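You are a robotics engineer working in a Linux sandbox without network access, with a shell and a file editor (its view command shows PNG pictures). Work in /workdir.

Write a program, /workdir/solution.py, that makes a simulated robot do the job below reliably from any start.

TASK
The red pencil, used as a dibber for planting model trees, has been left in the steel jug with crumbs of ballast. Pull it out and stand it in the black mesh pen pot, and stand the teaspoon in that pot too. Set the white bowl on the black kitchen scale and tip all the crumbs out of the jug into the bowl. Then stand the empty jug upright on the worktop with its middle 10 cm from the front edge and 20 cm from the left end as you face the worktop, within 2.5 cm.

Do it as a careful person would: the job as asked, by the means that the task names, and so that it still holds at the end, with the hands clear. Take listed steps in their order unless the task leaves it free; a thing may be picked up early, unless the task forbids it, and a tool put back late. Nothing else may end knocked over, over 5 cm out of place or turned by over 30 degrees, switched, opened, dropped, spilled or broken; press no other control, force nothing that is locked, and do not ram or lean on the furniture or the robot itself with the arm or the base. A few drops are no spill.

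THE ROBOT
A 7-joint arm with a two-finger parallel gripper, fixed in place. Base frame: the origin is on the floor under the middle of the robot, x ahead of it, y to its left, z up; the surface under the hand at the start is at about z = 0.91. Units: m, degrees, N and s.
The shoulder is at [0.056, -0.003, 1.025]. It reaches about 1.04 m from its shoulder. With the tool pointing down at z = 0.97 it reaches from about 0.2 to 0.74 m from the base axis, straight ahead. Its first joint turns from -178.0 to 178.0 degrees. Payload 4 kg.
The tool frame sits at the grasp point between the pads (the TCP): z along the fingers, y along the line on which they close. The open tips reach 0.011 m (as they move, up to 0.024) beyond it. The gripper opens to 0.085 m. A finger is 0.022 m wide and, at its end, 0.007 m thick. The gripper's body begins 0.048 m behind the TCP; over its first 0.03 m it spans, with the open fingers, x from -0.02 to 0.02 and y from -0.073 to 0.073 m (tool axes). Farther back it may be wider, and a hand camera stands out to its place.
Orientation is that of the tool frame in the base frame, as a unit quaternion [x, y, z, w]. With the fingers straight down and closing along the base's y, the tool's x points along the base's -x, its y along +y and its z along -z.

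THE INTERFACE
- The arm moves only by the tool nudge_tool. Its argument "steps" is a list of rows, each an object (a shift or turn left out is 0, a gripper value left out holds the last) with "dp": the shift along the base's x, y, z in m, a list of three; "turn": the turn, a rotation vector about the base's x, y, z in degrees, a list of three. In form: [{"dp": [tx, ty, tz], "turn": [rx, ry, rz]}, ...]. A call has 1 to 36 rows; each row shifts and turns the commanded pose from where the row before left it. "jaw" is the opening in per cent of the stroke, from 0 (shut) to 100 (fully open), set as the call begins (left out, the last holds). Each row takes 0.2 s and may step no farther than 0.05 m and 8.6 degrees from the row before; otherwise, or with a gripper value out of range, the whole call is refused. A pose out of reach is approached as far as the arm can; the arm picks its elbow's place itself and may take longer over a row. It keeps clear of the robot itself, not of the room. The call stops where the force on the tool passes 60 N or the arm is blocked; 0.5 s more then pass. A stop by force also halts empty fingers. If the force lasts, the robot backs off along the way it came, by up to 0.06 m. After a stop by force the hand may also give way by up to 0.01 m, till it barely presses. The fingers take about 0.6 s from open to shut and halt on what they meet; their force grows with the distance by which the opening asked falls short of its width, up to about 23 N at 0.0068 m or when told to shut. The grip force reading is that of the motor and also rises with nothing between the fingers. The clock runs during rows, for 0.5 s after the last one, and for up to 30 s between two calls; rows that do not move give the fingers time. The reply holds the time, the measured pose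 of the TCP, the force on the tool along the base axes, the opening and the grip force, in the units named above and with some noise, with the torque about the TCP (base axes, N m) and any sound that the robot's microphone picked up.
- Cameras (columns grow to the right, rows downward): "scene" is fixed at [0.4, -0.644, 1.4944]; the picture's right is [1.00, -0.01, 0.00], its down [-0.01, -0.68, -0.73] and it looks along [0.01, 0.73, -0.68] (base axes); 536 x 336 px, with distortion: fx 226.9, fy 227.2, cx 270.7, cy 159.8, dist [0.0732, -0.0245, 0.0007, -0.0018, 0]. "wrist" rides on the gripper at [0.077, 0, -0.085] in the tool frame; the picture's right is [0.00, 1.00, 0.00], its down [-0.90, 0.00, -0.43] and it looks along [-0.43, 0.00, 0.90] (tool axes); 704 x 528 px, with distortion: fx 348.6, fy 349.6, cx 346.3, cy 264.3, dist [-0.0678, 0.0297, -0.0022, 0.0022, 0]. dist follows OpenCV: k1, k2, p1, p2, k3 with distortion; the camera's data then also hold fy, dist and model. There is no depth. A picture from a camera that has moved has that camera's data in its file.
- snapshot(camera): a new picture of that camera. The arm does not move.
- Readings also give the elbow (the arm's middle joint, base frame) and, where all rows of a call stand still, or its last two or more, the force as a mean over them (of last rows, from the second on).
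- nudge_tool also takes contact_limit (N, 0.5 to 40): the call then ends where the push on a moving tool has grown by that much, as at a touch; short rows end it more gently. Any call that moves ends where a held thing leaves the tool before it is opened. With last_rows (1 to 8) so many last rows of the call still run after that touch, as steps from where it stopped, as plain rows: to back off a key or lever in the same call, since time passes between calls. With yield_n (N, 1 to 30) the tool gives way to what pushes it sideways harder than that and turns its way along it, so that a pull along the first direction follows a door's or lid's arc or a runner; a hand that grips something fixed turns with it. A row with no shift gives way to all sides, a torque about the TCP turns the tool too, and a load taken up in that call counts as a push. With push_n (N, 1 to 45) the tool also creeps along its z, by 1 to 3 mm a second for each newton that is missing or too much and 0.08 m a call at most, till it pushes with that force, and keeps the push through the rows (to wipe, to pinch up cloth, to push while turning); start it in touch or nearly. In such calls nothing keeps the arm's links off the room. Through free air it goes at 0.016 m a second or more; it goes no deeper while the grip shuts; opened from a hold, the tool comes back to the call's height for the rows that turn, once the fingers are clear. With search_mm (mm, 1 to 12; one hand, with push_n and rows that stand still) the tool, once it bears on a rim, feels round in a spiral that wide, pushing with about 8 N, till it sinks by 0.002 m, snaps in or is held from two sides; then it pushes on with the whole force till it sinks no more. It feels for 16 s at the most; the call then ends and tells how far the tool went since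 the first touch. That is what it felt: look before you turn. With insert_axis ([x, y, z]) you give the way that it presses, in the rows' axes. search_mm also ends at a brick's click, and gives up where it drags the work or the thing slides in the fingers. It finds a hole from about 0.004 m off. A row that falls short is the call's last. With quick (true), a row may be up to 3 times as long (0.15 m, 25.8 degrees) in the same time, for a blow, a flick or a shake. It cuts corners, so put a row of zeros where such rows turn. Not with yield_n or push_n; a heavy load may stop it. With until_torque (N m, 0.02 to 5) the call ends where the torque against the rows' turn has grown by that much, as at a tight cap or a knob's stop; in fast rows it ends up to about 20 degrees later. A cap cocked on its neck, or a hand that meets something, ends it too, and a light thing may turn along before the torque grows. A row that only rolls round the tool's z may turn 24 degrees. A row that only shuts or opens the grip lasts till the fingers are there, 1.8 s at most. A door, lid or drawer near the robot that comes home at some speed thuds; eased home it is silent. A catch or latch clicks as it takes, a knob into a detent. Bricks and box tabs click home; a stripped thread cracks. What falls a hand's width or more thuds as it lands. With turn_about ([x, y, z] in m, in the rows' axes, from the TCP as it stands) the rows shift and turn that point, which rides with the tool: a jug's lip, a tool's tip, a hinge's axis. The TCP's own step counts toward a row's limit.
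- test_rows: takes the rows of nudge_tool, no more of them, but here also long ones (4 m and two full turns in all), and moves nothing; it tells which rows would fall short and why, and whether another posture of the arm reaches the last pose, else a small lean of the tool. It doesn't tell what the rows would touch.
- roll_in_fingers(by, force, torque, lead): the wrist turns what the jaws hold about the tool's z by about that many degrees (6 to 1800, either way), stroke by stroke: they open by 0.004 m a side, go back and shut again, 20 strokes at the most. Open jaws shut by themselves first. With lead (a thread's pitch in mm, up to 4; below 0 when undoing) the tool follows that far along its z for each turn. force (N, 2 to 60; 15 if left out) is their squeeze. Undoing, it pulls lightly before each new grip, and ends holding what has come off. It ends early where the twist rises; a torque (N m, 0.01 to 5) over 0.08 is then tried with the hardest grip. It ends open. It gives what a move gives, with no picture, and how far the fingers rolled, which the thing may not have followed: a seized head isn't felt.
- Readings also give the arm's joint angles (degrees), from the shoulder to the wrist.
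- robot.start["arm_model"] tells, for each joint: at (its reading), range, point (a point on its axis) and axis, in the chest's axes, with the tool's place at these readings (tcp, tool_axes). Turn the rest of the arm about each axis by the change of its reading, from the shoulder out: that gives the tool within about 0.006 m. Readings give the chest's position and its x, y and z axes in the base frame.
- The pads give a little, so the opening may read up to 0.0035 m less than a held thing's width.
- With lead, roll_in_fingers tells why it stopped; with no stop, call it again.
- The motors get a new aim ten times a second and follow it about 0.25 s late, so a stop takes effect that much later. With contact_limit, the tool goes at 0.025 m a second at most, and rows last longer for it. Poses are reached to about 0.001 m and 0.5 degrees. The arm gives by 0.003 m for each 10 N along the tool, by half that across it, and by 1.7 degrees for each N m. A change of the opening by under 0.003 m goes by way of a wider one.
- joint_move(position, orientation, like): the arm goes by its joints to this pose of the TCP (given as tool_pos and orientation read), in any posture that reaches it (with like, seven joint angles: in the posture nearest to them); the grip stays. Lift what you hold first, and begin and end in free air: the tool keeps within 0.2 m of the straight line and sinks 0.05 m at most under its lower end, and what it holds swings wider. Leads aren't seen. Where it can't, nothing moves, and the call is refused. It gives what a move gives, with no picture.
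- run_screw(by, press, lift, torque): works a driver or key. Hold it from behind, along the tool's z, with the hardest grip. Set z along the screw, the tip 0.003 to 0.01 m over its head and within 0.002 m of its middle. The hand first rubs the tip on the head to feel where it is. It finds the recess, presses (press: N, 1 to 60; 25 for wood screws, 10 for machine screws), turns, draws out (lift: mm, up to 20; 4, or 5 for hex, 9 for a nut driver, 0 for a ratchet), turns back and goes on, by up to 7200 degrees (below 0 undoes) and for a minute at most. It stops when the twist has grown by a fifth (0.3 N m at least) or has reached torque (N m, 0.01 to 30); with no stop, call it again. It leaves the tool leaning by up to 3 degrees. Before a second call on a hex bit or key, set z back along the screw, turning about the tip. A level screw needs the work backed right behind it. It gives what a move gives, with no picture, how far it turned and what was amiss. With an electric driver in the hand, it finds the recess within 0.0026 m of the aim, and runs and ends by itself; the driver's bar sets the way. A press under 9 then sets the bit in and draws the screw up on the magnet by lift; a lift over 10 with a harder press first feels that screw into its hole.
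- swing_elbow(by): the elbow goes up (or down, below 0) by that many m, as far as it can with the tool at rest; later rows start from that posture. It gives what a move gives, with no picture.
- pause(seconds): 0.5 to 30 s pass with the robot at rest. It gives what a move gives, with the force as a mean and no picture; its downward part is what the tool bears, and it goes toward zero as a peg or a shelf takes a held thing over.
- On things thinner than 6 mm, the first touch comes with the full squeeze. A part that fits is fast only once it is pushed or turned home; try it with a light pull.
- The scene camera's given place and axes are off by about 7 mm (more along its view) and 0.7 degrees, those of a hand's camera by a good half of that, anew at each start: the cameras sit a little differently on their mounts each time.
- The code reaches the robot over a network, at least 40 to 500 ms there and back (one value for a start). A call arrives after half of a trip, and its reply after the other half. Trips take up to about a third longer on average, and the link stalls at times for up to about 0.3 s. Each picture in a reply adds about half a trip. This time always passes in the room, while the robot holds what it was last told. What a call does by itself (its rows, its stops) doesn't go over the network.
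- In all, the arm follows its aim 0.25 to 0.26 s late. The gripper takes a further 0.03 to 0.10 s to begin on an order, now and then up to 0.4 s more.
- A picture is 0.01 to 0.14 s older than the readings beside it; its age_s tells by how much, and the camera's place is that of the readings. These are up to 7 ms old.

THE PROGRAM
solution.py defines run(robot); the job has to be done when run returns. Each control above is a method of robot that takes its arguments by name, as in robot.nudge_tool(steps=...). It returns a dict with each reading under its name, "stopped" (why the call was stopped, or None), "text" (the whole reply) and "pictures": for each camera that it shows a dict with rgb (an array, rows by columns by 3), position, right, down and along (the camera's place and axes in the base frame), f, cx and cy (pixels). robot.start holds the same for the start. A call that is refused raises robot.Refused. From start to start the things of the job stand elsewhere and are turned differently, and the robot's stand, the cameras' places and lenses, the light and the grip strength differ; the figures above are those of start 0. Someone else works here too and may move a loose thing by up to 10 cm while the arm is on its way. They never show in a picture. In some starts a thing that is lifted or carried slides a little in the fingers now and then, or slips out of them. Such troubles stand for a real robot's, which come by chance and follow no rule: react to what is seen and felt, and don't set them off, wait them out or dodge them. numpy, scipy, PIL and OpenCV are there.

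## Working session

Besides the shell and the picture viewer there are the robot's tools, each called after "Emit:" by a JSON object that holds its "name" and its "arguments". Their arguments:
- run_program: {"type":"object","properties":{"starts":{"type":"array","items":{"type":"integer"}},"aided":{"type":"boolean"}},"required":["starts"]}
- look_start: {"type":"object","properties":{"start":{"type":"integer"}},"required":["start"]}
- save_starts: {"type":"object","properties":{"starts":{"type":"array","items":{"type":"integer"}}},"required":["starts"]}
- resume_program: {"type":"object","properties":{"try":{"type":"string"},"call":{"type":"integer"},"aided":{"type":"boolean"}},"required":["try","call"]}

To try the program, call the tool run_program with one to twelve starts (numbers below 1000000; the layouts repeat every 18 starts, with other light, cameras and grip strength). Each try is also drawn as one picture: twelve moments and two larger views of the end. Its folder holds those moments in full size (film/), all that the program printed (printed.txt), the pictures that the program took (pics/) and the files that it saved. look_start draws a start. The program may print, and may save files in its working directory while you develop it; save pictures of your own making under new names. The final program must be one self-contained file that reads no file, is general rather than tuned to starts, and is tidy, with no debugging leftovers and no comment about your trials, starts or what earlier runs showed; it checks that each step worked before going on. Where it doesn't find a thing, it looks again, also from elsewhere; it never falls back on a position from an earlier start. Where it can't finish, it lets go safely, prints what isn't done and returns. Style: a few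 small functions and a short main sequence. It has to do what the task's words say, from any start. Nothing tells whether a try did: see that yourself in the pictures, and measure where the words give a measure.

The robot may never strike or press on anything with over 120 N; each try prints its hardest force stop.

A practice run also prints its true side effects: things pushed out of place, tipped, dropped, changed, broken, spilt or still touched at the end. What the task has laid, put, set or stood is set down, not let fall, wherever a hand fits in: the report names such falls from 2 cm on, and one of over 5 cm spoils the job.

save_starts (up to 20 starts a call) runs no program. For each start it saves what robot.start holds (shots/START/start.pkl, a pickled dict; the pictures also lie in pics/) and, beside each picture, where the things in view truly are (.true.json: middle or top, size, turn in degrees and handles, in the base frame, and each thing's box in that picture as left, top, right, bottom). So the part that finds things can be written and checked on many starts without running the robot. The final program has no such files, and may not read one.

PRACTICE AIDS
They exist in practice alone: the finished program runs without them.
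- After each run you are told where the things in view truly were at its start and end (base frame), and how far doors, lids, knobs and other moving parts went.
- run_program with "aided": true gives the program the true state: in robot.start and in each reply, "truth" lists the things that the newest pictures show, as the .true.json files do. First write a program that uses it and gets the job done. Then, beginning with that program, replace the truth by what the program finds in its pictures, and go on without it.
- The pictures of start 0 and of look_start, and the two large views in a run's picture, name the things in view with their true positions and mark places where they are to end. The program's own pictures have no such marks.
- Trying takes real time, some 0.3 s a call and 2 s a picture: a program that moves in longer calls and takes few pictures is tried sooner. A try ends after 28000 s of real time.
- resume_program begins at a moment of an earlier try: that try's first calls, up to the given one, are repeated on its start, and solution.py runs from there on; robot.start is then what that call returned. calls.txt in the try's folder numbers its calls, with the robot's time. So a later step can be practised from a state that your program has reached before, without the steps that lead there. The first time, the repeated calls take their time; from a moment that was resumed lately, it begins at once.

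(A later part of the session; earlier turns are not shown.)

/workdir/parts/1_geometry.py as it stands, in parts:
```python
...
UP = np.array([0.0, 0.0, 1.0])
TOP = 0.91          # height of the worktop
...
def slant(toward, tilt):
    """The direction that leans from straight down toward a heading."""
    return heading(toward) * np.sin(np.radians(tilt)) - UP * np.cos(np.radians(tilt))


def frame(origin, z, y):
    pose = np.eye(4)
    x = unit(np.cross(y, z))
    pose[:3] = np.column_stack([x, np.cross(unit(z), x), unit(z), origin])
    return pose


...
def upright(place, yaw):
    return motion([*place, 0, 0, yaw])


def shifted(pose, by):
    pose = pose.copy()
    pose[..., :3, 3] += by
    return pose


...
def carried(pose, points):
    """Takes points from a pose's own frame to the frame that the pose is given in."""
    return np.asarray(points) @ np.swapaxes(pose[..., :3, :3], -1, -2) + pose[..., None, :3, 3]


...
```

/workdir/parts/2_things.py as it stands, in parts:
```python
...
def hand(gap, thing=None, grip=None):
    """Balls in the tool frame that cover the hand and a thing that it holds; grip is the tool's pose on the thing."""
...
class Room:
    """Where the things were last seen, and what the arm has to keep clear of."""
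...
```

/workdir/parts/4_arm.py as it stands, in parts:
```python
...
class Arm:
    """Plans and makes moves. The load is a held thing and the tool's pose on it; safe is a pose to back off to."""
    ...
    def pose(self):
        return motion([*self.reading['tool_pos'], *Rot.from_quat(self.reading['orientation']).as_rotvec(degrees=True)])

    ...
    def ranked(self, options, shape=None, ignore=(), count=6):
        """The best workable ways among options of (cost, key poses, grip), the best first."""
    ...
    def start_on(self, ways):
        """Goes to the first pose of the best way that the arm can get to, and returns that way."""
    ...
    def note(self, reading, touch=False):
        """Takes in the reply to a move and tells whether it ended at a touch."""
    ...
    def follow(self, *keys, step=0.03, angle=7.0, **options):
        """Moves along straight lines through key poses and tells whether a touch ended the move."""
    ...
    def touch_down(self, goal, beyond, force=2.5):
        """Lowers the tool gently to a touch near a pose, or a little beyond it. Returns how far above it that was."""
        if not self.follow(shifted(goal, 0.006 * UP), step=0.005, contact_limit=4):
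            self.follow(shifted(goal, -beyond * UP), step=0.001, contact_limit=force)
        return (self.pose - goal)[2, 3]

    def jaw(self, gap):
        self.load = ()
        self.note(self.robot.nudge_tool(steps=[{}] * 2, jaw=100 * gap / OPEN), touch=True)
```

Emit:
{"name": "run_program", "arguments": {"starts": [6,15], "aided": true}}

```text
start 6: the program ran to its end; ended at 274 s after 137 calls; force stops 0; side effects: none; picture: runs/017_start6/film.png
truly, at the start (base frame, m): pencil middle [0.575, 0.29, 1.033], turned -95.0 degrees; pen pot middle [0.401, 0.174, 0.959], turned 57.0 degrees; teaspoon middle [0.389, -0.523, 0.917], turned -154.0 degrees; mixing bowl middle [0.665, -0.227, 0.944], turned 90.0 degrees; kitchen scale pan top [0.566, 0.0, 0.928], turned -90.0 degrees; ballast jug middle [0.594, 0.23, 0.968], turned -40.0 degrees; kitchen scale tare button middle [0.462, -0.055, 0.929], slid to -0.0 (shut 0.0, open 0.002); kitchen scale middle [0.548, 0.0, 0.919], turned -90.0 degrees; small enamel tin middle [0.57, 0.398, 1.018], turned 180.0 degrees
truly, at the end (base frame, m): pencil middle [0.399, 0.189, 0.985], turned -80.0 degrees; pen pot middle [0.401, 0.174, 0.959], turned 57.0 degrees; teaspoon middle [0.379, -0.503, 0.917], turned -163.0 degrees; mixing bowl middle [0.665, -0.227, 0.944], turned 90.0 degrees; ballast jug middle [0.594, 0.23, 0.968], turned -40.0 degrees; duster middle [0.588, -0.871, 0.913], its own corners [[0.417, -0.707, 0.913], [0.426, -1.031, 0.914], [0.75, -1.028, 0.913], [0.74, -0.705, 0.915]], 100% lying open
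truly, parts that move: kitchen scale tare button slides from 0 (shut) to 2 (open) mm: -0 at the start, -0 to -0 on the way, -0 at the end; second left hobby cupboard drawer slides from 0 (shut) to 475 (open) mm: 0 at the start, 0 to 0 on the way, 0 at the end
Setback: the fingers missed the teaspoon.
Setback: the teaspoon slipped out of the fingers.
Setback: the teaspoon slipped out of the fingers.
Setback: the teaspoon slipped out of the fingers.
Not done: stand the teaspoon in the pen pot; set the bowl on the scale; tip the crumbs into the bowl; stand the jug on its place
calls 137 real 297s cpu 68s

start 15: the program ran to its end; ended at 513 s after 229 calls; force stops 0; side effects: spoon on the floor; picture: runs/017_start15/film.png
truly, at the start (base frame, m): pencil middle [0.617, 0.299, 0.914], turned -131.0 degrees; pen pot middle [0.371, -0.109, 0.959], turned 110.0 degrees; teaspoon middle [0.36, -0.262, 0.917], turned 86.0 degrees; mixing bowl middle [0.531, -0.392, 0.944], turned 83.0 degrees; kitchen scale pan top [0.566, -0.05, 0.928], turned -90.0 degrees; ballast jug middle [0.612, 0.132, 0.968], turned -40.0 degrees; hobby cupboard worktop top [0.638, -0.6, 0.91], turned -90.0 degrees; kitchen scale tare button middle [0.462, -0.105, 0.929], slid to -0.0 (shut 0.0, open 0.002); kitchen scale middle [0.548, -0.05, 0.919], turned -90.0 degrees
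truly, at the end (base frame, m): pencil middle [0.364, -0.138, 0.998], turned -104.0 degrees; pen pot middle [0.371, -0.109, 0.959], turned 110.0 degrees; teaspoon middle [0.336, -0.157, 0.007], turned -47.0 degrees; mixing bowl middle [0.531, -0.392, 0.944], turned 83.0 degrees; kitchen scale pan top [0.566, -0.05, 0.928], turned -90.0 degrees; ballast jug middle [0.612, 0.132, 0.968], turned -40.0 degrees; kitchen scale middle [0.548, -0.05, 0.919], turned -90.0 degrees
truly, parts that move: kitchen scale tare button slides from 0 (shut) to 2 (open) mm: -0 at the start, -0 to -0 on the way, -0 at the end; top left hobby cupboard drawer slides from 0 (shut) to 475 (open) mm: 0 at the start, 0 to 0 on the way, 0 at the end; second left hobby cupboard drawer slides from 0 (shut) to 475 (open) mm: 0 at the start, 0 to 0 on the way, 0 at the end; left hobby cupboard cupboard door turns from 0 (shut) to 94 (open) degrees: 0 at the start, 0 to 0 on the way, 0 at the end
Setback: the pencil slipped out of the fingers.
Setback: the fingers missed the pencil.
Setback: the fingers missed the teaspoon.
Setback: the fingers missed the teaspoon.
Setback: the teaspoon slipped out of the fingers.
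Setback: the teaspoon was not found.
Not done: stand the teaspoon in the pen pot; set the bowl on the scale; tip the crumbs into the bowl; stand the jug on its place
calls 229 real 486s cpu 109s
```

```bash
cd /workdir; sed -n '/search teaspoon n1/,$p' runs/017_start6/log.txt | cut -c1-135 | sed 's/nudge_tool stopped in//; s/the force on the tool changed.*/force/' | head -42; echo; sed -n '12,$p' runs/017_start15/log.txt | cut -c1-135 | sed 's/nudge_tool stopped in//; s/the force on the tool changed.*/force/' | grep -v "^ go" | head -75
```

```text
 search teaspoon n1 0.35 [390 -523 910] err[0.6 0.3 0.0] yaw -154/-154 slope 0 tilt 0/0 z[0.91, 0.924]
 jaw #72 0.022 -> 23.0
 go #74 t170 n4 c5.6 [444 -497 1008] -154/25 [-41 57 2.8 26 22 106 -107]
 track #76 teaspoon 0.30 vis 1.00 err[0.5 0.1 0.0] yaw -154/-154 slope 0 tilt 0/0 z[0.91, 0.924]
 track #79 teaspoon 0.26 vis 1.00 err[0.1 -0.1 0.0] yaw -154/-154 slope 0 tilt 0/0 z[0.91, 0.924]
   stop 81  row 7: force
 touch #81 1.9 [-0.3 0.2 0.7] [-41 56 3.0 41 21 92 -112]
 jaw #83 0 -> 0.0
 jaw #84 0.022 -> 22.2
SETBACK 84 the fingers missed the teaspoon
 go #87 t190 n8 c-1.5 [389 -473 1085] -91/15 [-52 28 -2.9 64 12 76 -43]
 search teaspoon n1 0.32 [389 -523 910] err[0.3 0.2 0.0] yaw -153/-154 slope 0 tilt 0/13 z[0.907, 0.928]
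 jaw #90 0.022 -> 22.2
 go #92 t202 n4 c5.5 [443 -495 1008] -153/25 [-40 56 4.0 29 21 103 -107]
 track #94 teaspoon 0.26 vis 1.00 err[0.6 -0.1 0.0] yaw -153/-154 slope 0 tilt 0/13 z[0.907, 0.928]
 track #97 teaspoon 0.23 vis 0.99 err[0.6 -0.0 0.0] yaw -152/-154 slope 0 tilt 0/13 z[0.907, 0.928]
   stop 99  row 10: force
 touch #99 2.0 [-0.4 1.2 0.9] [-41 56 2.2 42 22 91 -111]
 jaw #101 0 -> 2.1
   stop 102  row 5: the held thing left the tool; the commanded pose is now the measured one F [-0.3 -0.6 0.8]
SETBACK 102 the teaspoon slipped out of the fingers
 go #105 t221 n8 c-1.5 [389 -472 1085] -90/16 [-50 28 -0.8 65 11 75 -42]
 search teaspoon n1 0.35 [386 -514 910] err[1.2 1.3 0.0] yaw -157/-156 slope 0 tilt 0/18 z[0.906, 0.929]
 jaw #108 0.022 -> 22.0
 go #109 t232 n4 c5.6 [428 -496 1058] -158/5 [-50 49 3.1 29 2.8 103 -104]
 track #111 teaspoon 0.32 vis 1.00 err[1.3 0.7 0.0] yaw -157/-156 slope 0 tilt 0/18 z[0.906, 0.929]
 track #114 teaspoon 0.19 vis 0.94 err[2.0 1.1 0.0] yaw -157/-156 slope 0 tilt 0/18 z[0.906, 0.929]
   stop 116  row 7: force
 touch #116 2.2 [-0.4 0.1 0.5] [-50 48 2.0 52 3.6 80 -106]
 jaw #118 0 -> 2.7
   stop 119  row 3: the held thing left the tool; the commanded pose is now the measured one F [0.1 -0.2 0.5]
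SETBACK 119 the teaspoon slipped out of the fingers
 go #121 t250 n8 c-1.5 [386 -462 1085] -91/15 [-50 26 -1.4 67 11 75 -43]
 search teaspoon n1 0.29 [385 -513 910] err[0.7 0.2 0.0] yaw -150/-151 slope 0 tilt 0/13 z[0.907, 0.928]
 jaw #124 0.022 -> 22.1
 go #126 t262 n4 c4.6 [444 -479 1007] -150/35 [-36 56 2.3 33 31 104 -109]
 track #128 teaspoon 0.23 vis 1.00 err[-0.3 -0.3 0.0] yaw -150/-151 slope 0 tilt 0/13 z[0.907, 0.928]
 track #131 teaspoon 0.20 vis 0.98 err[0.0 0.0 0.0] yaw -151/-151 slope 0 tilt 0/13 z[0.907, 0.928]
   stop 133  row 8: force
 touch #133 1.6 [-0.2 -0.1 0.3] [-36 57 2.9 45 30 93 -115]
 jaw #135 0 -> 2.9
SETBACK 136 the teaspoon slipped out of the fingers

 search pen pot n6 0.35 [370 -110 910] err[-0.7 -0.7 0.0] yaw 0/110 slope 0 tilt 0/0 z[0.91, 1.008]
 search box n6 0.58 [819 -150 910] 
 search corner of the worktop n6 0.55 [329 499 910] 
 search glass n6 0.38 [639 -547 910] 
 search teaspoon n6 0.38 [360 -263 910] err[0.4 -1.0 0.0] yaw 86/86 slope 0 tilt 0/0 z[0.91, 0.924]
 search pencil n6 0.43 [615 295 914] err[-2.3 -3.7 -0.0] yaw 49/-131 slope 0 tilt 0/112 z[0.909, 0.919]
 search pencil n2 0.59 [615 296 914] err[-2.2 -3.3 0.0] yaw -131/-131 slope 0 tilt 0/112 z[0.909, 0.919]
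 jaw #36 0.022 -> 21.9
 track #40 pencil 0.37 vis 1.00 err[-3.3 -6.3 0.0] yaw -131/-131 slope 0 tilt 0/112 z[0.909, 0.919]
 track #43 pencil 0.35 vis 0.93 err[-2.7 -4.9 0.0] yaw -131/-131 slope 0 tilt 0/112 z[0.909, 0.919]
   stop 45  row 8: force
 touch #45 2.4 [0.4 0.8 1.2] [22 35 -2.2 81 -6.3 51 29]
 jaw #47 0 -> 6.7
SETBACK 48 the pencil slipped out of the fingers
   stop 49  row 1: the held thing left the tool; the commanded pose is now the measured one F [0.2 -0.5 1.1]
SETBACK 49 stopped in row 1: the held thing left the tool; the commanded pose is now the measured one
 search pencil n2 0.76 [613 293 914] err[-2.8 -3.3 0.0] yaw 49/-131 slope 0 tilt 0/90 z[0.91, 0.918]
 jaw #58 0.022 -> 21.9
 track #62 pencil 0.66 vis 1.00 err[-3.3 -4.4 0.0] yaw 49/-131 slope 0 tilt 0/90 z[0.91, 0.918]
 track #65 pencil 0.52 vis 0.96 err[-2.9 -4.3 0.0] yaw 49/-131 slope 0 tilt 0/90 z[0.91, 0.918]
   stop 67  row 7: force
 touch #67 2.2 [0.7 -0.2 1.0] [22 34 -2.2 81 -6.6 51 29]
 jaw #69 0 -> 0.2
 jaw #70 0.022 -> 22.1
SETBACK 70 the fingers missed the pencil
 search pencil n2 0.24 [586 295 914] err[21 23 0.0] yaw 48/-132 slope 0 tilt 0/72 z[0.909, 0.919]
 jaw #80 0.022 -> 22.1
 track #85 pencil 0.42 vis 0.96 err[10 10 0.0] yaw 48/-132 slope 0 tilt 0/72 z[0.909, 0.919]
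 track #88 pencil 0.45 vis 1.00 err[5.5 5.8 0.0] yaw 48/-132 slope 0 tilt 0/72 z[0.909, 0.919]
   stop 90  row 8: force
 touch #90 1.5 [0.0 0.2 0.0] [6.4 20 -4.4 128 76 -25 -46]
 jaw #92 0 -> 7.7
 load #95 pencil 0.43 gap 7.7 grip [-83 0.0 19] 0/45 err[5.8 6.8 1.5] yaw 48/-132 slope 0 tilt 0/70 z[0.947, 0.957]
  held #100 pencil gap 7.1 err[-0.2 -7.9 -3.6] yaw -90/90 slope 30 tilt 30/101 z[1.07, 1.164]
 search pen pot n1 0.22 [371 -109 910] err[0.2 0.0 0.0] yaw 0/110 slope 0 tilt 0/0 z[0.91, 1.008]
 load #106 pencil 0.40 gap 6.4 grip [-83 0.0 19] 0/45 err[1.4 5.9 -5.7] yaw 79/-100 slope 76 tilt 76/92 z[1.044, 1.214]
  held #108 pencil gap 6.4 err[1.4 5.9 -5.8] yaw 79/-100 slope 76 tilt 76/92 z[1.044, 1.214]
 track #108 pen pot 0.16 vis 0.44 err[0.2 -2.5 0.0] yaw 0/110 slope 0 tilt 0/0 z[0.91, 1.008]
 touch #110 0.4 [0.0 0.3 -0.4] [3.3 5.2 -1.3 102 30 82 68]
 jaw #111 0.0224 -> 22.9
   REFUSED joint_move it found no way there; nothing moved
 search pen pot n2 0.32 [371 -108 910] err[0.3 1.4 0.0] yaw 0/110 slope 0 tilt 0/0 z[0.91, 1.008]
 search pencil n2 0.73 [364 -137 1002] err[0.3 1.2 3.6] yaw 76/-104 slope 74 tilt 74/91 z[0.914, 1.081]
 search teaspoon n1 0.35 [361 -263 910] err[0.6 -0.9 0.0] yaw 86/86 slope 0 tilt 0/0 z[0.91, 0.924]
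 jaw #127 0.022 -> 22.9
 track #131 teaspoon 0.35 vis 1.00 err[0.6 -0.5 0.0] yaw 86/86 slope 0 tilt 0/0 z[0.91, 0.924]
 track #134 teaspoon 0.31 vis 0.99 err[0.1 -0.5 0.0] yaw 86/86 slope 0 tilt 0/0 z[0.91, 0.924]
   stop 136  row 8: force
 touch #136 1.9 [0.0 -0.4 0.4] [-58 37 -2.3 81 -14 83 147]
 jaw #138 0 -> 0.1
 jaw #139 0.022 -> 22.1
SETBACK 139 the fingers missed the teaspoon
 search teaspoon n1 0.35 [352 -263 910] err[-0.2 -1.1 0.0] yaw 83/82 slope 0 tilt 0/0 z[0.91, 0.924]
 jaw #144 0.022 -> 22.1
 track #147 teaspoon 0.34 vis 1.00 err[0.3 -0.1 0.0] yaw 82/82 slope 0 tilt 0/0 z[0.91, 0.924]
 track #150 teaspoon 0.30 vis 0.98 err[0.1 -0.1 0.0] yaw 83/82 slope 0 tilt 0/0 z[0.91, 0.924]
   stop 152  row 6: force
 touch #152 1.9 [-0.2 -0.5 0.5] [-60 35 -1.3 84 -14 81 146]
 jaw #154 0 -> 0.1
 jaw #155 0.022 -> 22.1
SETBACK 155 the fingers missed the teaspoon
 search teaspoon n1 0.17 [339 -261 910] err[-1.1 -1.2 0.0] yaw 81/82 slope 0 tilt 0/0 z[0.91, 0.924]
 search teaspoon n2 0.30 [339 -261 910] err[-0.6 -0.8 0.0] yaw 82/82 slope 0 tilt 0/0 z[0.91, 0.924]
 search scale n2 0.12 [548 -49 910] err[-0.1 0.8 0.0] yaw -180/-90 slope 0 tilt 0/0 z[0.91, 0.928]
 jaw #163 0.022 -> 22.1
 track #167 teaspoon 0.24 vis 1.00 err[0.0 -1.3 0.0] yaw 84/82 slope 0 tilt 0/0 z[0.91, 0.924]
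 track #170 teaspoon 0.25 vis 0.99 err[1.2 -0.5 0.0] yaw 82/82 slope 0 tilt 0/0 z[0.91, 0.924]
   stop 172  row 8: force
 touch #172 1.8 [0.3 -0.2 0.7] [-62 34 -2.8 86 -14 80 146]
 jaw #174 0 -> 8.9
 load #177 teaspoon 0.09 gap 8.9 grip [-51 0.0 24] 0/25 err[1.5 -0.5 2.2] yaw 82/83 slope 0 tilt 0/1 z[0.947, 0.963]
  held #181 teaspoon gap 8.9 err[0.5 -0.9 2.1] yaw 45/46 slope 9 tilt 9/9 z[1.125, 1.163]
 search pen pot n1 0.24 [372 -108 910] err[0.9 0.5 0.0] yaw 0/110 slope 0 tilt 0/0 z[0.91, 1.008]
   stop 182 joint_move the held thing left the tool; the commanded pose is now the measured one F [0.8 0.8 -0.6]
SETBACK 182 the teaspoon slipped out of the fingers
```

```bash
cd /workdir && sed -n '134,141p' runs/017_start15/calls.txt | cut -c1-260; cat > exp.sh <<'E'
#!/bin/sh
cd /workdir; cat parts/[1-7]_*.py "$1" > solution.py; python -m py_compile solution.py
E
chmod +x exp.sh; cat > dev/e1.py <<'E'
def run(robot):
    def rep(tag,r):
        print(tag,'z %.1f'%(r['tool_pos'][2]*1e3),'gap %.1f'%(r['finger_gap']*1e3),'gf',r['gripper_force'],'F',r.get('mean force') or r['ft_force'],r['stopped'] and r['stopped'][:50]); return r
    def pic(name):
        r=robot.snapshot(camera='wrist'); cv2.imwrite(name+'.png',r['pictures']['wrist']['rgb'][...,::-1])
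        t=[t for t in r.get('truth',[]) if t['name']=='teaspoon']; print('   ',[(a['centre'],a['tilt'],a['foot_top_z']) for a in t])
    rep('start',robot.pause(seconds=1)); pic('x0')
    for k in range(4): rep('down',robot.nudge_tool(steps=[{'dp':[0,0,-0.001]},{},{},{}]))
    rep('up',robot.nudge_tool(steps=[{'dp':[0,0,0.0045]},{},{},{}]))
    for i,g in enumerate((14,9,5,0)):
        rep(f'jaw {g}',robot.nudge_tool(steps=[{}]*4,jaw=g/0.85)); pic(f'x{i+1}')
    rep('lift',robot.nudge_tool(steps=[{'dp':[0,0,0.005]}]*4)); pic('x5')
E
./exp.sh dev/e1.py
```

```text
134 311.6 s nudge_tool
135 313.9 s nudge_tool
136 314.9 s nudge_tool
137 316.3 s nudge_tool
138 317.7 s nudge_tool
139 320.1 s nudge_tool
140 324.0 s joint_move
141 325.2 s pause
```

Emit:
{"name": "resume_program", "arguments": {"try": "runs/017_start15", "call": 136, "aided": true}}

```text
start 15: the program ran to its end; ended at 334 s after 17 calls; force stops 0; side effects: none; picture: runs/018_start15/film.png
truly, at the start (base frame, m): pencil middle [0.617, 0.299, 0.914], turned -131.0 degrees; pen pot middle [0.371, -0.109, 0.959], turned 110.0 degrees; teaspoon middle [0.36, -0.262, 0.917], turned 86.0 degrees; mixing bowl middle [0.531, -0.392, 0.944], turned 83.0 degrees; kitchen scale pan top [0.566, -0.05, 0.928], turned -90.0 degrees; ballast jug middle [0.612, 0.132, 0.968], turned -40.0 degrees; hobby cupboard worktop top [0.638, -0.6, 0.91], turned -90.0 degrees; kitchen scale tare button middle [0.462, -0.105, 0.929], slid to -0.0 (shut 0.0, open 0.002); kitchen scale middle [0.548, -0.05, 0.919], turned -90.0 degrees
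truly, at the end (base frame, m): pencil middle [0.364, -0.138, 0.998], turned -104.0 degrees; pen pot middle [0.371, -0.109, 0.959], turned 110.0 degrees; teaspoon middle [0.36, -0.262, 0.917], turned 86.0 degrees; mixing bowl middle [0.531, -0.392, 0.944], turned 83.0 degrees; kitchen scale pan top [0.566, -0.05, 0.928], turned -90.0 degrees; ballast jug middle [0.612, 0.132, 0.968], turned -40.0 degrees; kitchen scale middle [0.548, -0.05, 0.919], turned -90.0 degrees; tumbler middle [0.648, -0.55, 0.956], turned 180.0 degrees; left hobby cupboard cupboard door middle [0.377, -0.369, 0.51], turned to 0.0 degrees (shut 0.0, open 94.0)
truly, parts that move: kitchen scale tare button slides from 0 (shut) to 2 (open) mm: -0 at the start, -0 to -0 on the way, -0 at the end; top left hobby cupboard drawer slides from 0 (shut) to 475 (open) mm: 0 at the start, 0 to 0 on the way, 0 at the end; second left hobby cupboard drawer slides from 0 (shut) to 475 (open) mm: 0 at the start, 0 to 0 on the way, 0 at the end; left hobby cupboard cupboard door turns from 0 (shut) to 94 (open) degrees: 0 at the start, 0 to 0 on the way, 0 at the end
start z 936.4 gap 22.7 gf 0.0 F [0.01, -0.02, 0.19] None
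    [([0.36, -0.262, 0.917], 0, [0.91, 0.924])]
down z 936.4 gap 22.7 gf 0.0 F [0.28, -0.01, -0.27] None
down z 936.4 gap 22.7 gf 0.0 F [1.33, 0.99, 2.61] None
down z 936.3 gap 22.7 gf 0.0 F [0.08, 0.8, 4.77] None
down z 936.3 gap 22.7 gf 0.1 F [0.84, 0.14, 6.69] None
up z 937.5 gap 22.7 gf 0.0 F [0.0, 0.09, 0.05] None
jaw 14 z 937.5 gap 14.2 gf 0.1 F [-0.02, -0.09, -0.05] None
    [([0.36, -0.262, 0.917], 0, [0.91, 0.924])]
jaw 9 z 937.5 gap 10.1 gf 0.0 F [-0.04, 0.09, -0.03] None
    [([0.36, -0.262, 0.917], 0, [0.91, 0.924])]
jaw 5 z 938.6 gap 4.2 gf 0.0 F [0.37, -0.03, 1.86] None
    [([0.359, -0.262, 0.917], 1, [0.91, 0.924])]
jaw 0 z 938.6 gap 0.0 gf 26.5 F [0.01, -0.13, 2.72] None
    [([0.36, -0.262, 0.917], 2, [0.909, 0.925])]
lift z 943.2 gap 0.0 gf 30.2 F [-0.2, 0.4, 0.7] stopped in row 3: the held thing left the tool; th
    [([0.36, -0.262, 0.917], 0, [0.91, 0.924])]
```

```bash
cd /workdir && cat > dev/e2.py <<'E'
def run(robot):
    arm=Arm(robot,Room([9,9,9])); arm.note(robot.pause(seconds=0.5)); p0=arm.pose
    sp=upright([0.36,-0.262,TOP],86)
    corner=min((carried(p0,[[x,0,0.023]])[0] for x in (-0.011,0.011)),key=lambda c:c[2]); c=carried(inv(sp),[corner])[0]; print('corner',np.round(c*1e3,1))
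    arm.follow(shifted(p0,0.02*UP)); arm.jaw(0)
    def probe(x,y):
        at=shifted(p0,sp[:3,:3]@[x-c[0],y-c[1],0]); arm.follow(shifted(at,0.02*UP)); arm.follow(shifted(at,-0.004*UP),step=0.001,contact_limit=1.5)
        z=arm.pose[2,3]; arm.follow(shifted(at,0.02*UP)); return (z-p0[2,3])*1e3
    print('table %.1f'%probe(-0.04,0.03))
    print(' '.join('%d:%.1f'%(x*1e3,probe(x,0)) for x in (-0.065,-0.05,-0.04,-0.03,-0.02,-0.01,0,0.01)))
    for g in (0.022,0.014,0.008):
        arm.jaw(g); print('table gap',g,'%.1f'%probe(-0.04,0.04))
    for dz in (0,-0.001,-0.002):
        arm.jaw(0.022); arm.follow(shifted(p0,0.02*UP)); arm.follow(shifted(p0,dz*UP),step=0.003); arm.jaw(0); r=robot.pause(seconds=0.5)
        print('dz',dz,'gap %.1f'%(arm.gap*1e3),r['mean force'] if 'mean force' in r else r['ft_force'],'z %.1f'%((arm.pose-p0)[2,3]*1e3),end=' ')
        r=robot.nudge_tool(steps=[{'dp':[0,0,0.005]}]*4+[{}]*5+[{'dp':[0,0,-0.005]}]*3+[{'dp':[0,0,-0.003]}]); print('after lift gap %.1f'%(r['finger_gap']*1e3),r['stopped']); arm.reading=r
E
./exp.sh dev/e2.py
```

```text
(no output)
```

Emit:
{"name": "resume_program", "arguments": {"try": "runs/017_start15", "call": 136}}

```text
start 15: the program ran to its end; ended at 426 s after 60 calls; force stops 0; side effects: spoon is still touched; picture: runs/019_start15/film.png
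truly, at the start (base frame, m): pencil middle [0.617, 0.299, 0.914], turned -131.0 degrees; pen pot middle [0.371, -0.109, 0.959], turned 110.0 degrees; teaspoon middle [0.36, -0.262, 0.917], turned 86.0 degrees; mixing bowl middle [0.531, -0.392, 0.944], turned 83.0 degrees; kitchen scale pan top [0.566, -0.05, 0.928], turned -90.0 degrees; ballast jug middle [0.612, 0.132, 0.968], turned -40.0 degrees; hobby cupboard worktop top [0.638, -0.6, 0.91], turned -90.0 degrees; kitchen scale tare button middle [0.462, -0.105, 0.929], slid to -0.0 (shut 0.0, open 0.002); kitchen scale middle [0.548, -0.05, 0.919], turned -90.0 degrees
truly, at the end (base frame, m): pencil middle [0.364, -0.138, 0.998], turned -104.0 degrees; pen pot middle [0.371, -0.109, 0.959], turned 110.0 degrees; teaspoon middle [0.359, -0.262, 0.917], turned 89.0 degrees; mixing bowl middle [0.531, -0.392, 0.944], turned 83.0 degrees; kitchen scale pan top [0.566, -0.05, 0.928], turned -90.0 degrees; ballast jug middle [0.612, 0.132, 0.968], turned -40.0 degrees; kitchen scale middle [0.548, -0.05, 0.919], turned -90.0 degrees; tumbler middle [0.648, -0.55, 0.956], turned 180.0 degrees; left hobby cupboard cupboard door middle [0.377, -0.369, 0.51], turned to 0.0 degrees (shut 0.0, open 94.0)
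truly, parts that move: kitchen scale tare button slides from 0 (shut) to 2 (open) mm: -0 at the start, -0 to -0 on the way, -0 at the end; left hobby cupboard cupboard door turns from 0 (shut) to 94 (open) degrees: 0 at the start, 0 to 0 on the way, 0 at the end
corner [-51.3  -0.8   0.9]
table 0.0
-65:2.8 -50:2.3 -40:3.9 -30:5.9 -20:8.1 -10:9.4 0:11.2 10:12.6
table gap 0.022 -0.1
table gap 0.014 0.0
table gap 0.008 -1.8
dz 0 gap 0.2 [-0.4, 0.13, 4.46] z 2.3 after lift gap 0.2 stopped in row 3: the held thing left the tool; the commanded pose is now the measured one
dz -0.001 gap 0.1 [0.32, -0.78, 6.67] z 1.8 after lift gap 0.1 stopped in row 4: the held thing left the tool; the commanded pose is now the measured one
dz -0.002 gap 8.7 [-0.56, 0.3, 4.85] z 0.1 after lift gap 8.7 None
```

```bash
cd /workdir && cat > dev/e3.py <<'E'
def run(robot):
    arm=Arm(robot,Room([9,9,9])); arm.note(robot.pause(seconds=0.5)); p0=arm.pose
    def pic(name):
        r=robot.snapshot(camera='wrist'); cv2.imwrite(name+'.png',r['pictures']['wrist']['rgb'][...,::-1])
        return [(a['centre'],a['tilt'],a['foot_top_z']) for a in r.get('truth',[]) if a['name']=='pencil']
    print(pic('x0'), 'tilt',np.degrees(np.arccos(-p0[2,2])))
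    for i,dz in enumerate((0.0005,-0.001,-0.002)):
        arm.jaw(0.022); arm.follow(shifted(p0,dz*UP),step=0.003); arm.jaw(0); r=robot.pause(seconds=0.5)
        print('dz',dz,'gap %.1f'%(arm.gap*1e3),r['ft_force'],'z %.1f'%((arm.pose-p0)[2,3]*1e3),pic(f'x{2*i+1}'))
        r=robot.nudge_tool(steps=[{'dp':[0,0,0.005]}]*4+[{}]*5); print('  after lift gap %.1f'%(r['finger_gap']*1e3),r['stopped'],pic(f'x{2*i+2}')); arm.reading=r
        arm.follow(shifted(p0,0.001*UP),step=0.005)
E
./exp.sh dev/e3.py
```

```text
(no output)
```

Emit:
{"name": "resume_program", "arguments": {"try": "runs/017_start15", "call": 45, "aided": true}}

```text
start 15: the program ran to its end; ended at 160 s after 26 calls; force stops 0; side effects: pencil is still touched; picture: runs/020_start15/film.png
truly, at the start (base frame, m): pencil middle [0.617, 0.299, 0.914], turned -131.0 degrees; pen pot middle [0.371, -0.109, 0.959], turned 110.0 degrees; teaspoon middle [0.36, -0.262, 0.917], turned 86.0 degrees; mixing bowl middle [0.531, -0.392, 0.944], turned 83.0 degrees; kitchen scale pan top [0.566, -0.05, 0.928], turned -90.0 degrees; ballast jug middle [0.612, 0.132, 0.968], turned -40.0 degrees; hobby cupboard worktop top [0.638, -0.6, 0.91], turned -90.0 degrees; kitchen scale tare button middle [0.462, -0.105, 0.929], slid to -0.0 (shut 0.0, open 0.002); kitchen scale middle [0.548, -0.05, 0.919], turned -90.0 degrees
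truly, at the end (base frame, m): pencil middle [0.615, 0.295, 0.915], turned -130.0 degrees; pen pot middle [0.371, -0.109, 0.959], turned 110.0 degrees; teaspoon middle [0.36, -0.262, 0.917], turned 86.0 degrees; mixing bowl middle [0.531, -0.392, 0.944], turned 83.0 degrees; kitchen scale pan top [0.566, -0.05, 0.928], turned -90.0 degrees; ballast jug middle [0.612, 0.132, 0.968], turned -40.0 degrees; small enamel tin middle [0.57, 0.348, 0.946], turned -180.0 degrees; small enamel tin middle [0.57, 0.348, 1.018], turned -180.0 degrees; top left hobby cupboard drawer middle [0.575, 0.171, 0.778], slid to 0.0 (shut 0.0, open 0.475); second left hobby cupboard drawer middle [0.575, 0.171, 0.634], slid to 0.0 (shut 0.0, open 0.475); kitchen scale middle [0.548, -0.05, 0.919], turned -90.0 degrees
truly, parts that move: kitchen scale tare button slides from 0 (shut) to 2 (open) mm: -0 at the start, -0 to -0 on the way, -0 at the end; top left hobby cupboard drawer slides from 0 (shut) to 475 (open) mm: 0 at the start, 0 to 0 on the way, 0 at the end; second left hobby cupboard drawer slides from 0 (shut) to 475 (open) mm: 0 at the start, 0 to 0 on the way, 0 at the end
[([0.617, 0.299, 0.914], 112, [0.909, 0.919])] tilt 15.131603896776097
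dz 0.0005 gap 6.7 [0.5, -0.3, -0.2] z 0.1 [([0.618, 0.298, 0.914], 97, [0.91, 0.918])]
  after lift gap 6.2 None [([0.618, 0.297, 0.925], 93, [0.909, 0.94])]
dz -0.001 gap 6.8 [-1.3, 0.8, 2.1] z 0.0 [([0.616, 0.299, 0.914], 96, [0.91, 0.918])]
  after lift gap 0.2 stopped in row 9: the held thing left the tool; the commanded pose is now the measured one [([0.616, 0.296, 0.914], 108, [0.909, 0.919])]
dz -0.002 gap 6.3 [-3.9, -0.7, 10.9] z 0.0 [([0.613, 0.299, 0.914], 159, [0.909, 0.919])]
  after lift gap 6.3 None [([0.613, 0.297, 0.926], 159, [0.921, 0.931])]
```

```bash
cd /workdir && cat > dev/e4.py <<'E'
def run(robot):
    arm=Arm(robot,Room(robot.start['pictures']['scene']['position']))
    def truth():
        r=robot.snapshot(camera='scene'); t=[a for a in r['truth'] if a['name']=='pencil']
        if not t: r=robot.snapshot(camera='wrist'); t=[a for a in r['truth'] if a['name']=='pencil']
        return t[0]
    def raw(**k): arm.reading=robot.nudge_tool(**k); return arm.reading
    arm.jaw(0.022); first=True
    for tilt,dz,jaw in product((0,15,35),(0.0005,-0.0015),(0,0.005)):
        t=truth(); yaw=t['yaw'] if np.cos(np.radians(t['yaw']))>0 else t['yaw']+180
        pose=upright([*t['centre'][:2],TOP],yaw); grip=frame([-0.05,0,0],slant(0,tilt+1e-3),[0,-1,0]); grip=shifted(grip,0.011*abs(grip[2,0])*UP-0.023*grip[:3,2]); down=pose@grip
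        if first: arm.start_on(arm.ranked([(0,[shifted(down,0.15*UP),down],None)],hand(0.022)[12:])); first=False
        arm.follow(shifted(down,0.02*UP)); s=arm.touch_down(down,0.004); arm.follow(shifted(down,(s+dz)*UP)); z0=arm.pose[2,3]
        raw(steps=[{}]*4,jaw=jaw/0.00085); o=f"tilt {tilt} dz {dz*1e3} jaw {jaw*1e3:.0f} s {s*1e3:.1f}: {arm.gap*1e3:.1f} gf {arm.reading['gripper_force']:.0f} Fz {arm.reading['ft_force'][2]:.0f}"
        raw(steps=[{'dp':[0,0,0.008]}]*4); o+=f' lift {arm.gap*1e3:.1f}'
        arm.reading=robot.pause(seconds=12); t=truth(); o+=f" later {arm.gap*1e3:.1f} z {(t['centre'][2]-TOP-0.004-arm.pose[2,3]+z0)*1e3:.0f} span {(t['foot_top_z'][1]-t['foot_top_z'][0])*1e3:.0f}"
        print(o); raw(steps=[{'dp':[0,0,(z0+0.002-arm.pose[2,3])/3]}]*3); arm.jaw(0.022); arm.follow(shifted(arm.pose,0.03*UP))
E
./exp.sh dev/e4.py
```

```text
(no output)
```

Emit:
{"name": "run_program", "arguments": {"starts": [1,19], "aided": true}}

```text
start 1: the program crashed; ended at 2 s after 2 calls; force stops 0; side effects: none; picture: runs/021_start1/film.png
truly, at the start (base frame, m): pencil middle [0.667, 0.298, 0.914], turned -131.0 degrees; pen pot middle [0.475, 0.161, 0.959], turned -86.0 degrees; teaspoon middle [0.439, -0.277, 0.917], turned -85.0 degrees; mixing bowl middle [0.51, -0.483, 0.944], turned -87.0 degrees; kitchen scale pan top [0.616, -0.05, 0.928], turned -90.0 degrees; ballast jug middle [0.737, 0.176, 0.968], turned -40.0 degrees; kitchen scale tare button middle [0.512, -0.105, 0.929], slid to -0.0 (shut 0.0, open 0.002)
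truly, at the end (base frame, m): pencil middle [0.667, 0.298, 0.914], turned -131.0 degrees; pen pot middle [0.475, 0.161, 0.959], turned -86.0 degrees; teaspoon middle [0.439, -0.277, 0.917], turned -85.0 degrees; mixing bowl middle [0.51, -0.483, 0.944], turned -87.0 degrees; kitchen scale pan top [0.616, -0.05, 0.928], turned -90.0 degrees; ballast jug middle [0.737, 0.176, 0.968], turned -40.0 degrees; kitchen scale tare button middle [0.512, -0.105, 0.929], slid to -0.0 (shut 0.0, open 0.002)
truly, parts that move: kitchen scale tare button slides from 0 (shut) to 2 (open) mm: -0 at the start, -0 to -0 on the way, -0 at the end
Traceback (most recent call last):
  File "solution.py", line 989, in run
    if first: arm.start_on(arm.ranked([(0,[shifted(down,0.15*UP),down],None)],hand(0.022)[12:])); first=False
              ~~~~~~~~~~~~^^^^^^^^^^^^^^^^^^^^^^^^^^^^^^^^^^^^^^^^^^^^^^^^^^^^^^^^^^^^^^^^^^^^^^
  File "solution.py", line 559, in start_on
    raise Setback('the arm finds no way there')
<run_path>.Setback: the arm finds no way there

start 19: the program crashed; ended at 2 s after 2 calls; force stops 0; side effects: none; picture: runs/021_start19/film.png
truly, at the start (base frame, m): pencil middle [0.667, 0.298, 0.914], turned -131.0 degrees; pen pot middle [0.475, 0.161, 0.959], turned -86.0 degrees; teaspoon middle [0.439, -0.277, 0.917], turned -85.0 degrees; mixing bowl middle [0.51, -0.483, 0.944], turned -87.0 degrees; kitchen scale pan top [0.616, -0.05, 0.928], turned -90.0 degrees; ballast jug middle [0.737, 0.176, 0.968], turned -40.0 degrees; hobby cupboard worktop top [0.688, -0.6, 0.91], turned -90.0 degrees; kitchen scale tare button middle [0.512, -0.105, 0.929], slid to -0.0 (shut 0.0, open 0.002); kitchen scale middle [0.598,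 -0.05, 0.919], turned -90.0 degrees
truly, at the end (base frame, m): pencil middle [0.667, 0.298, 0.914], turned -131.0 degrees; pen pot middle [0.475, 0.161, 0.959], turned -86.0 degrees; teaspoon middle [0.439, -0.277, 0.917], turned -85.0 degrees; mixing bowl middle [0.51, -0.483, 0.944], turned -87.0 degrees; kitchen scale pan top [0.616, -0.05, 0.928], turned -90.0 degrees; ballast jug middle [0.737, 0.176, 0.968], turned -40.0 degrees; hobby cupboard worktop top [0.688, -0.6, 0.91], turned -90.0 degrees; kitchen scale tare button middle [0.512, -0.105, 0.929], slid to -0.0 (shut 0.0, open 0.002); kitchen scale middle [0.598, -0.05, 0.919], turned -90.0 degrees
truly, parts that move: kitchen scale tare button slides from 0 (shut) to 2 (open) mm: -0 at the start, -0 to -0 on the way, -0 at the end
Traceback (most recent call last):
  File "solution.py", line 989, in run
    if first: arm.start_on(arm.ranked([(0,[shifted(down,0.15*UP),down],None)],hand(0.022)[12:])); first=False
              ~~~~~~~~~~~~^^^^^^^^^^^^^^^^^^^^^^^^^^^^^^^^^^^^^^^^^^^^^^^^^^^^^^^^^^^^^^^^^^^^^^
  File "solution.py", line 559, in start_on
    raise Setback('the arm finds no way there')
<run_path>.Setback: the arm finds no way there
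```

```bash
cd /workdir && sed -i 's/product((0,15,35)/product((35,15,0)/; s/\[shifted(down,0.15\*UP),down\]/[shifted(down,0.2*UP),shifted(down,0.03*UP)]/' dev/e4.py && ./exp.sh dev/e4.py
```

```text
(no output)
```

Emit:
{"name": "run_program", "arguments": {"starts": [1,19], "aided": true}}

```text
start 1: the program ran to its end; ended at 310 s after 148 calls; force stops 0; side effects: none; picture: runs/022_start1/film.png
truly, at the start (base frame, m): pencil middle [0.667, 0.298, 0.914], turned -131.0 degrees; pen pot middle [0.475, 0.161, 0.959], turned -86.0 degrees; teaspoon middle [0.439, -0.277, 0.917], turned -85.0 degrees; mixing bowl middle [0.51, -0.483, 0.944], turned -87.0 degrees; kitchen scale pan top [0.616, -0.05, 0.928], turned -90.0 degrees; ballast jug middle [0.737, 0.176, 0.968], turned -40.0 degrees; kitchen scale tare button middle [0.512, -0.105, 0.929], slid to -0.0 (shut 0.0, open 0.002)
truly, at the end (base frame, m): pencil middle [0.663, 0.299, 0.914], turned -129.0 degrees; pen pot middle [0.475, 0.161, 0.959], turned -86.0 degrees; mixing bowl middle [0.51, -0.483, 0.944], turned -87.0 degrees; kitchen scale pan top [0.616, -0.05, 0.928], turned -90.0 degrees; ballast jug middle [0.74, 0.175, 0.968], turned -44.0 degrees; small enamel tin middle [0.62, 0.348, 0.946], turned 180.0 degrees; small enamel tin middle [0.62, 0.348, 1.018], turned 180.0 degrees; top left hobby cupboard drawer middle [0.625, 0.171, 0.778], slid to 0.0 (shut 0.0, open 0.475); kitchen scale middle [0.598, -0.05, 0.919], turned -90.0 degrees; second left hobby cupboard drawer middle [0.625, 0.171, 0.634], slid to 0.0 (shut 0.0, open 0.475)
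truly, parts that move: kitchen scale tare button slides from 0 (shut) to 2 (open) mm: -0 at the start, -0 to -0 on the way, -0 at the end; top left hobby cupboard drawer slides from 0 (shut) to 475 (open) mm: 0 at the start, 0 to 0 on the way, 0 at the end; second left hobby cupboard drawer slides from 0 (shut) to 475 (open) mm: 0 at the start, 0 to 0 on the way, 0 at the end
tilt 35 dz 0.5 jaw 0 s 0.9: 6.7 gf 33 Fz 1 lift 6.7 later 6.7 z -1 span 9
tilt 35 dz 0.5 jaw 5 s 0.9: 7.0 gf 8 Fz 1 lift 7.0 later 7.0 z -0 span 10
tilt 35 dz -1.5 jaw 0 s 0.8: 6.9 gf 33 Fz 4 lift 6.9 later 6.9 z 0 span 9
tilt 35 dz -1.5 jaw 5 s 1.0: 6.8 gf 12 Fz 3 lift 6.8 later 6.8 z 0 span 9
tilt 15 dz 0.5 jaw 0 s 0.9: 6.6 gf 33 Fz -1 lift 6.6 later 6.6 z 0 span 10
tilt 15 dz 0.5 jaw 5 s 1.1: 6.2 gf 29 Fz 0 lift 6.2 later 6.2 z -1 span 9
tilt 15 dz -1.5 jaw 0 s 1.0: 6.7 gf 32 Fz 3 lift 6.7 later 6.7 z -0 span 10
tilt 15 dz -1.5 jaw 5 s 1.0: 6.6 gf 30 Fz 2 lift 6.6 later 6.6 z -0 span 9
tilt 0 dz 0.5 jaw 0 s 1.2: 6.7 gf 32 Fz 0 lift 6.7 later 6.7 z -0 span 9
tilt 0 dz 0.5 jaw 5 s 1.2: 7.1 gf 28 Fz 1 lift 7.1 later 7.1 z -1 span 8
tilt 0 dz -1.5 jaw 0 s 1.0: 7.1 gf 33 Fz 3 lift 7.1 later 7.1 z -0 span 8
tilt 0 dz -1.5 jaw 5 s 0.9: 6.9 gf 28 Fz 3 lift 6.9 later 6.9 z -1 span 8

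start 19: the program ran to its end; ended at 329 s after 148 calls; force stops 0; side effects: none; picture: runs/022_start19/film.png
truly, at the start (base frame, m): pencil middle [0.667, 0.298, 0.914], turned -131.0 degrees; pen pot middle [0.475, 0.161, 0.959], turned -86.0 degrees; teaspoon middle [0.439, -0.277, 0.917], turned -85.0 degrees; mixing bowl middle [0.51, -0.483, 0.944], turned -87.0 degrees; kitchen scale pan top [0.616, -0.05, 0.928], turned -90.0 degrees; ballast jug middle [0.737, 0.176, 0.968], turned -40.0 degrees; hobby cupboard worktop top [0.688, -0.6, 0.91], turned -90.0 degrees; kitchen scale tare button middle [0.512, -0.105, 0.929], slid to -0.0 (shut 0.0, open 0.002); kitchen scale middle [0.598, -0.05, 0.919], turned -90.0 degrees
truly, at the end (base frame, m): pencil middle [0.664, 0.298, 0.914], turned -132.0 degrees; pen pot middle [0.475, 0.161, 0.959], turned -86.0 degrees; teaspoon middle [0.439, -0.277, 0.917], turned -85.0 degrees; kitchen scale pan top [0.616, -0.05, 0.928], turned -90.0 degrees; ballast jug middle [0.739, 0.175, 0.968], turned -42.0 degrees; small enamel tin middle [0.62, 0.348, 0.946], turned 180.0 degrees; small enamel tin middle [0.62, 0.348, 1.018], turned 180.0 degrees; top left hobby cupboard drawer middle [0.625, 0.171, 0.778], slid to 0.0 (shut 0.0, open 0.475); kitchen scale middle [0.598, -0.05, 0.919], turned -90.0 degrees; second left hobby cupboard drawer middle [0.625, 0.171, 0.634], slid to 0.0 (shut 0.0, open 0.475)
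truly, parts that move: kitchen scale tare button slides from 0 (shut) to 2 (open) mm: -0 at the start, -0 to -0 on the way, -0 at the end; top left hobby cupboard drawer slides from 0 (shut) to 475 (open) mm: 0 at the start, 0 to 0 on the way, 0 at the end; second left hobby cupboard drawer slides from 0 (shut) to 475 (open) mm: 0 at the start, 0 to 0 on the way, 0 at the end
tilt 35 dz 0.5 jaw 0 s 0.7: 7.1 gf 20 Fz -0 lift 6.3 later 6.3 z 1 span 10
tilt 35 dz 0.5 jaw 5 s 0.8: 6.8 gf 16 Fz 0 lift 6.8 later 6.8 z -1 span 10
tilt 35 dz -1.5 jaw 0 s 0.9: 6.7 gf 20 Fz 4 lift 6.7 later 6.7 z 0 span 9
tilt 35 dz -1.5 jaw 5 s 1.0: 6.7 gf 4 Fz 3 lift 6.7 later 6.7 z 0 span 9
tilt 15 dz 0.5 jaw 0 s 1.1: 6.7 gf 19 Fz 2 lift 6.7 later 6.7 z -0 span 9
tilt 15 dz 0.5 jaw 5 s 1.1: 6.6 gf 16 Fz -1 lift 6.6 later 6.4 z -0 span 9
tilt 15 dz -1.5 jaw 0 s 1.0: 6.7 gf 19 Fz 4 lift 6.7 later 6.7 z -0 span 8
tilt 15 dz -1.5 jaw 5 s 1.1: 7.1 gf 4 Fz 4 lift 7.1 later 7.1 z -0 span 9
tilt 0 dz 0.5 jaw 0 s 1.1: 7.0 gf 20 Fz -0 lift 7.0 later 6.7 z -0 span 8
tilt 0 dz 0.5 jaw 5 s 1.1: 7.1 gf 2 Fz -0 lift 7.1 later 7.1 z -0 span 8
tilt 0 dz -1.5 jaw 0 s 1.1: 7.1 gf 19 Fz 4 lift 7.1 later 7.1 z -0 span 8
tilt 0 dz -1.5 jaw 5 s 0.9: 6.8 gf 5 Fz 3 lift 6.8 later 6.8 z -1 span 8
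```

```bash
cd /workdir && cat > dev/e5.py <<'E'
def run(robot):
    arm=Arm(robot,Room([9,9,9])); arm.note(robot.pause(seconds=0.5)); p0=arm.pose; z0=p0[2,3]
    def truth(name=None):
        r=robot.snapshot(camera='wrist')
        if name: cv2.imwrite(name+'.png',r['pictures']['wrist']['rgb'][...,::-1])
        return [a for a in r['truth'] if a['name']=='pencil'][0]
    def raw(**k): arm.reading=robot.nudge_tool(**k); return arm.reading
    for i,(dz,jaw) in enumerate([(-0.0015,0),(0.0005,0),(-0.0015,0.005),(0.0005,0.005)]*2):
        arm.follow(shifted(p0,dz*UP),step=0.003)
        raw(steps=[{}]*4,jaw=jaw/0.00085); o=f"dz {dz*1e3} jaw {jaw*1e3:.0f}: {arm.gap*1e3:.1f} gf {arm.reading['gripper_force']:.0f} F {arm.reading['ft_force']}"
        raw(steps=[{'dp':[0,0,0.008]}]*4); o+=f' lift {arm.gap*1e3:.1f}'
        arm.reading=robot.pause(seconds=8); t=truth(f'x{i}'); o+=f" later {arm.gap*1e3:.1f} z {(t['centre'][2]-TOP-0.004-arm.pose[2,3]+z0)*1e3:.0f} span {(t['foot_top_z'][1]-t['foot_top_z'][0])*1e3:.0f} roll {t['tilt']}"
        print(o); raw(steps=[{'dp':[0,0,(z0+0.002-arm.pose[2,3])/3]}]*3); arm.jaw(0.022)
E
./exp.sh dev/e5.py
```

```text
(no output)
```

Emit:
{"name": "resume_program", "arguments": {"try": "runs/017_start15", "call": 45, "aided": true}}

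```text
start 15: the program ran to its end; ended at 260 s after 57 calls; force stops 0; side effects: none; picture: runs/023_start15/film.png
truly, at the start (base frame, m): pencil middle [0.617, 0.299, 0.914], turned -131.0 degrees; pen pot middle [0.371, -0.109, 0.959], turned 110.0 degrees; teaspoon middle [0.36, -0.262, 0.917], turned 86.0 degrees; mixing bowl middle [0.531, -0.392, 0.944], turned 83.0 degrees; kitchen scale pan top [0.566, -0.05, 0.928], turned -90.0 degrees; ballast jug middle [0.612, 0.132, 0.968], turned -40.0 degrees; hobby cupboard worktop top [0.638, -0.6, 0.91], turned -90.0 degrees; kitchen scale tare button middle [0.462, -0.105, 0.929], slid to -0.0 (shut 0.0, open 0.002); kitchen scale middle [0.548, -0.05, 0.919], turned -90.0 degrees
truly, at the end (base frame, m): pencil middle [0.614, 0.294, 0.914], turned -132.0 degrees; pen pot middle [0.371, -0.109, 0.959], turned 110.0 degrees; teaspoon middle [0.36, -0.262, 0.917], turned 86.0 degrees; mixing bowl middle [0.531, -0.392, 0.944], turned 83.0 degrees; kitchen scale pan top [0.566, -0.05, 0.928], turned -90.0 degrees; ballast jug middle [0.612, 0.132, 0.968], turned -40.0 degrees; small enamel tin middle [0.57, 0.348, 0.946], turned -180.0 degrees; small enamel tin middle [0.57, 0.348, 1.018], turned -180.0 degrees; top left hobby cupboard drawer middle [0.575, 0.171, 0.778], slid to 0.0 (shut 0.0, open 0.475); second left hobby cupboard drawer middle [0.575, 0.171, 0.634], slid to 0.0 (shut 0.0, open 0.475); kitchen scale middle [0.548, -0.05, 0.919], turned -90.0 degrees
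truly, parts that move: kitchen scale tare button slides from 0 (shut) to 2 (open) mm: -0 at the start, -0 to -0 on the way, -0 at the end; top left hobby cupboard drawer slides from 0 (shut) to 475 (open) mm: 0 at the start, 0 to 0 on the way, 0 at the end; second left hobby cupboard drawer slides from 0 (shut) to 475 (open) mm: 0 at the start, 0 to 0 on the way, 0 at the end
dz -1.5 jaw 0: 7.0 gf 36 F [-0.6, -0.2, 3.8] lift 7.0 later 7.0 z 1 span 10 roll 96
dz 0.5 jaw 0: 6.8 gf 36 F [0.4, -0.6, 0.5] lift 6.8 later 6.8 z 0 span 10 roll 101
dz -1.5 jaw 5: 6.5 gf 31 F [-0.5, 1.6, 3.0] lift 6.5 later 6.5 z 0 span 10 roll 100
dz 0.5 jaw 5: 6.2 gf 32 F [-0.2, -0.8, -0.2] lift 6.2 later 6.2 z -0 span 9 roll 99
dz -1.5 jaw 0: 6.9 gf 36 F [-0.9, 0.1, 3.6] lift 6.9 later 6.9 z -1 span 8 roll 96
dz 0.5 jaw 0: 6.4 gf 36 F [0.5, 0.3, 0.0] lift 6.4 later 6.4 z -1 span 8 roll 98
dz -1.5 jaw 5: 6.5 gf 8 F [-1.8, 0.1, 3.3] lift 6.5 later 6.5 z 0 span 9 roll 96
dz 0.5 jaw 5: 6.6 gf 7 F [-0.3, -0.1, 0.3] lift 6.6 later 6.6 z -1 span 8 roll 91
```

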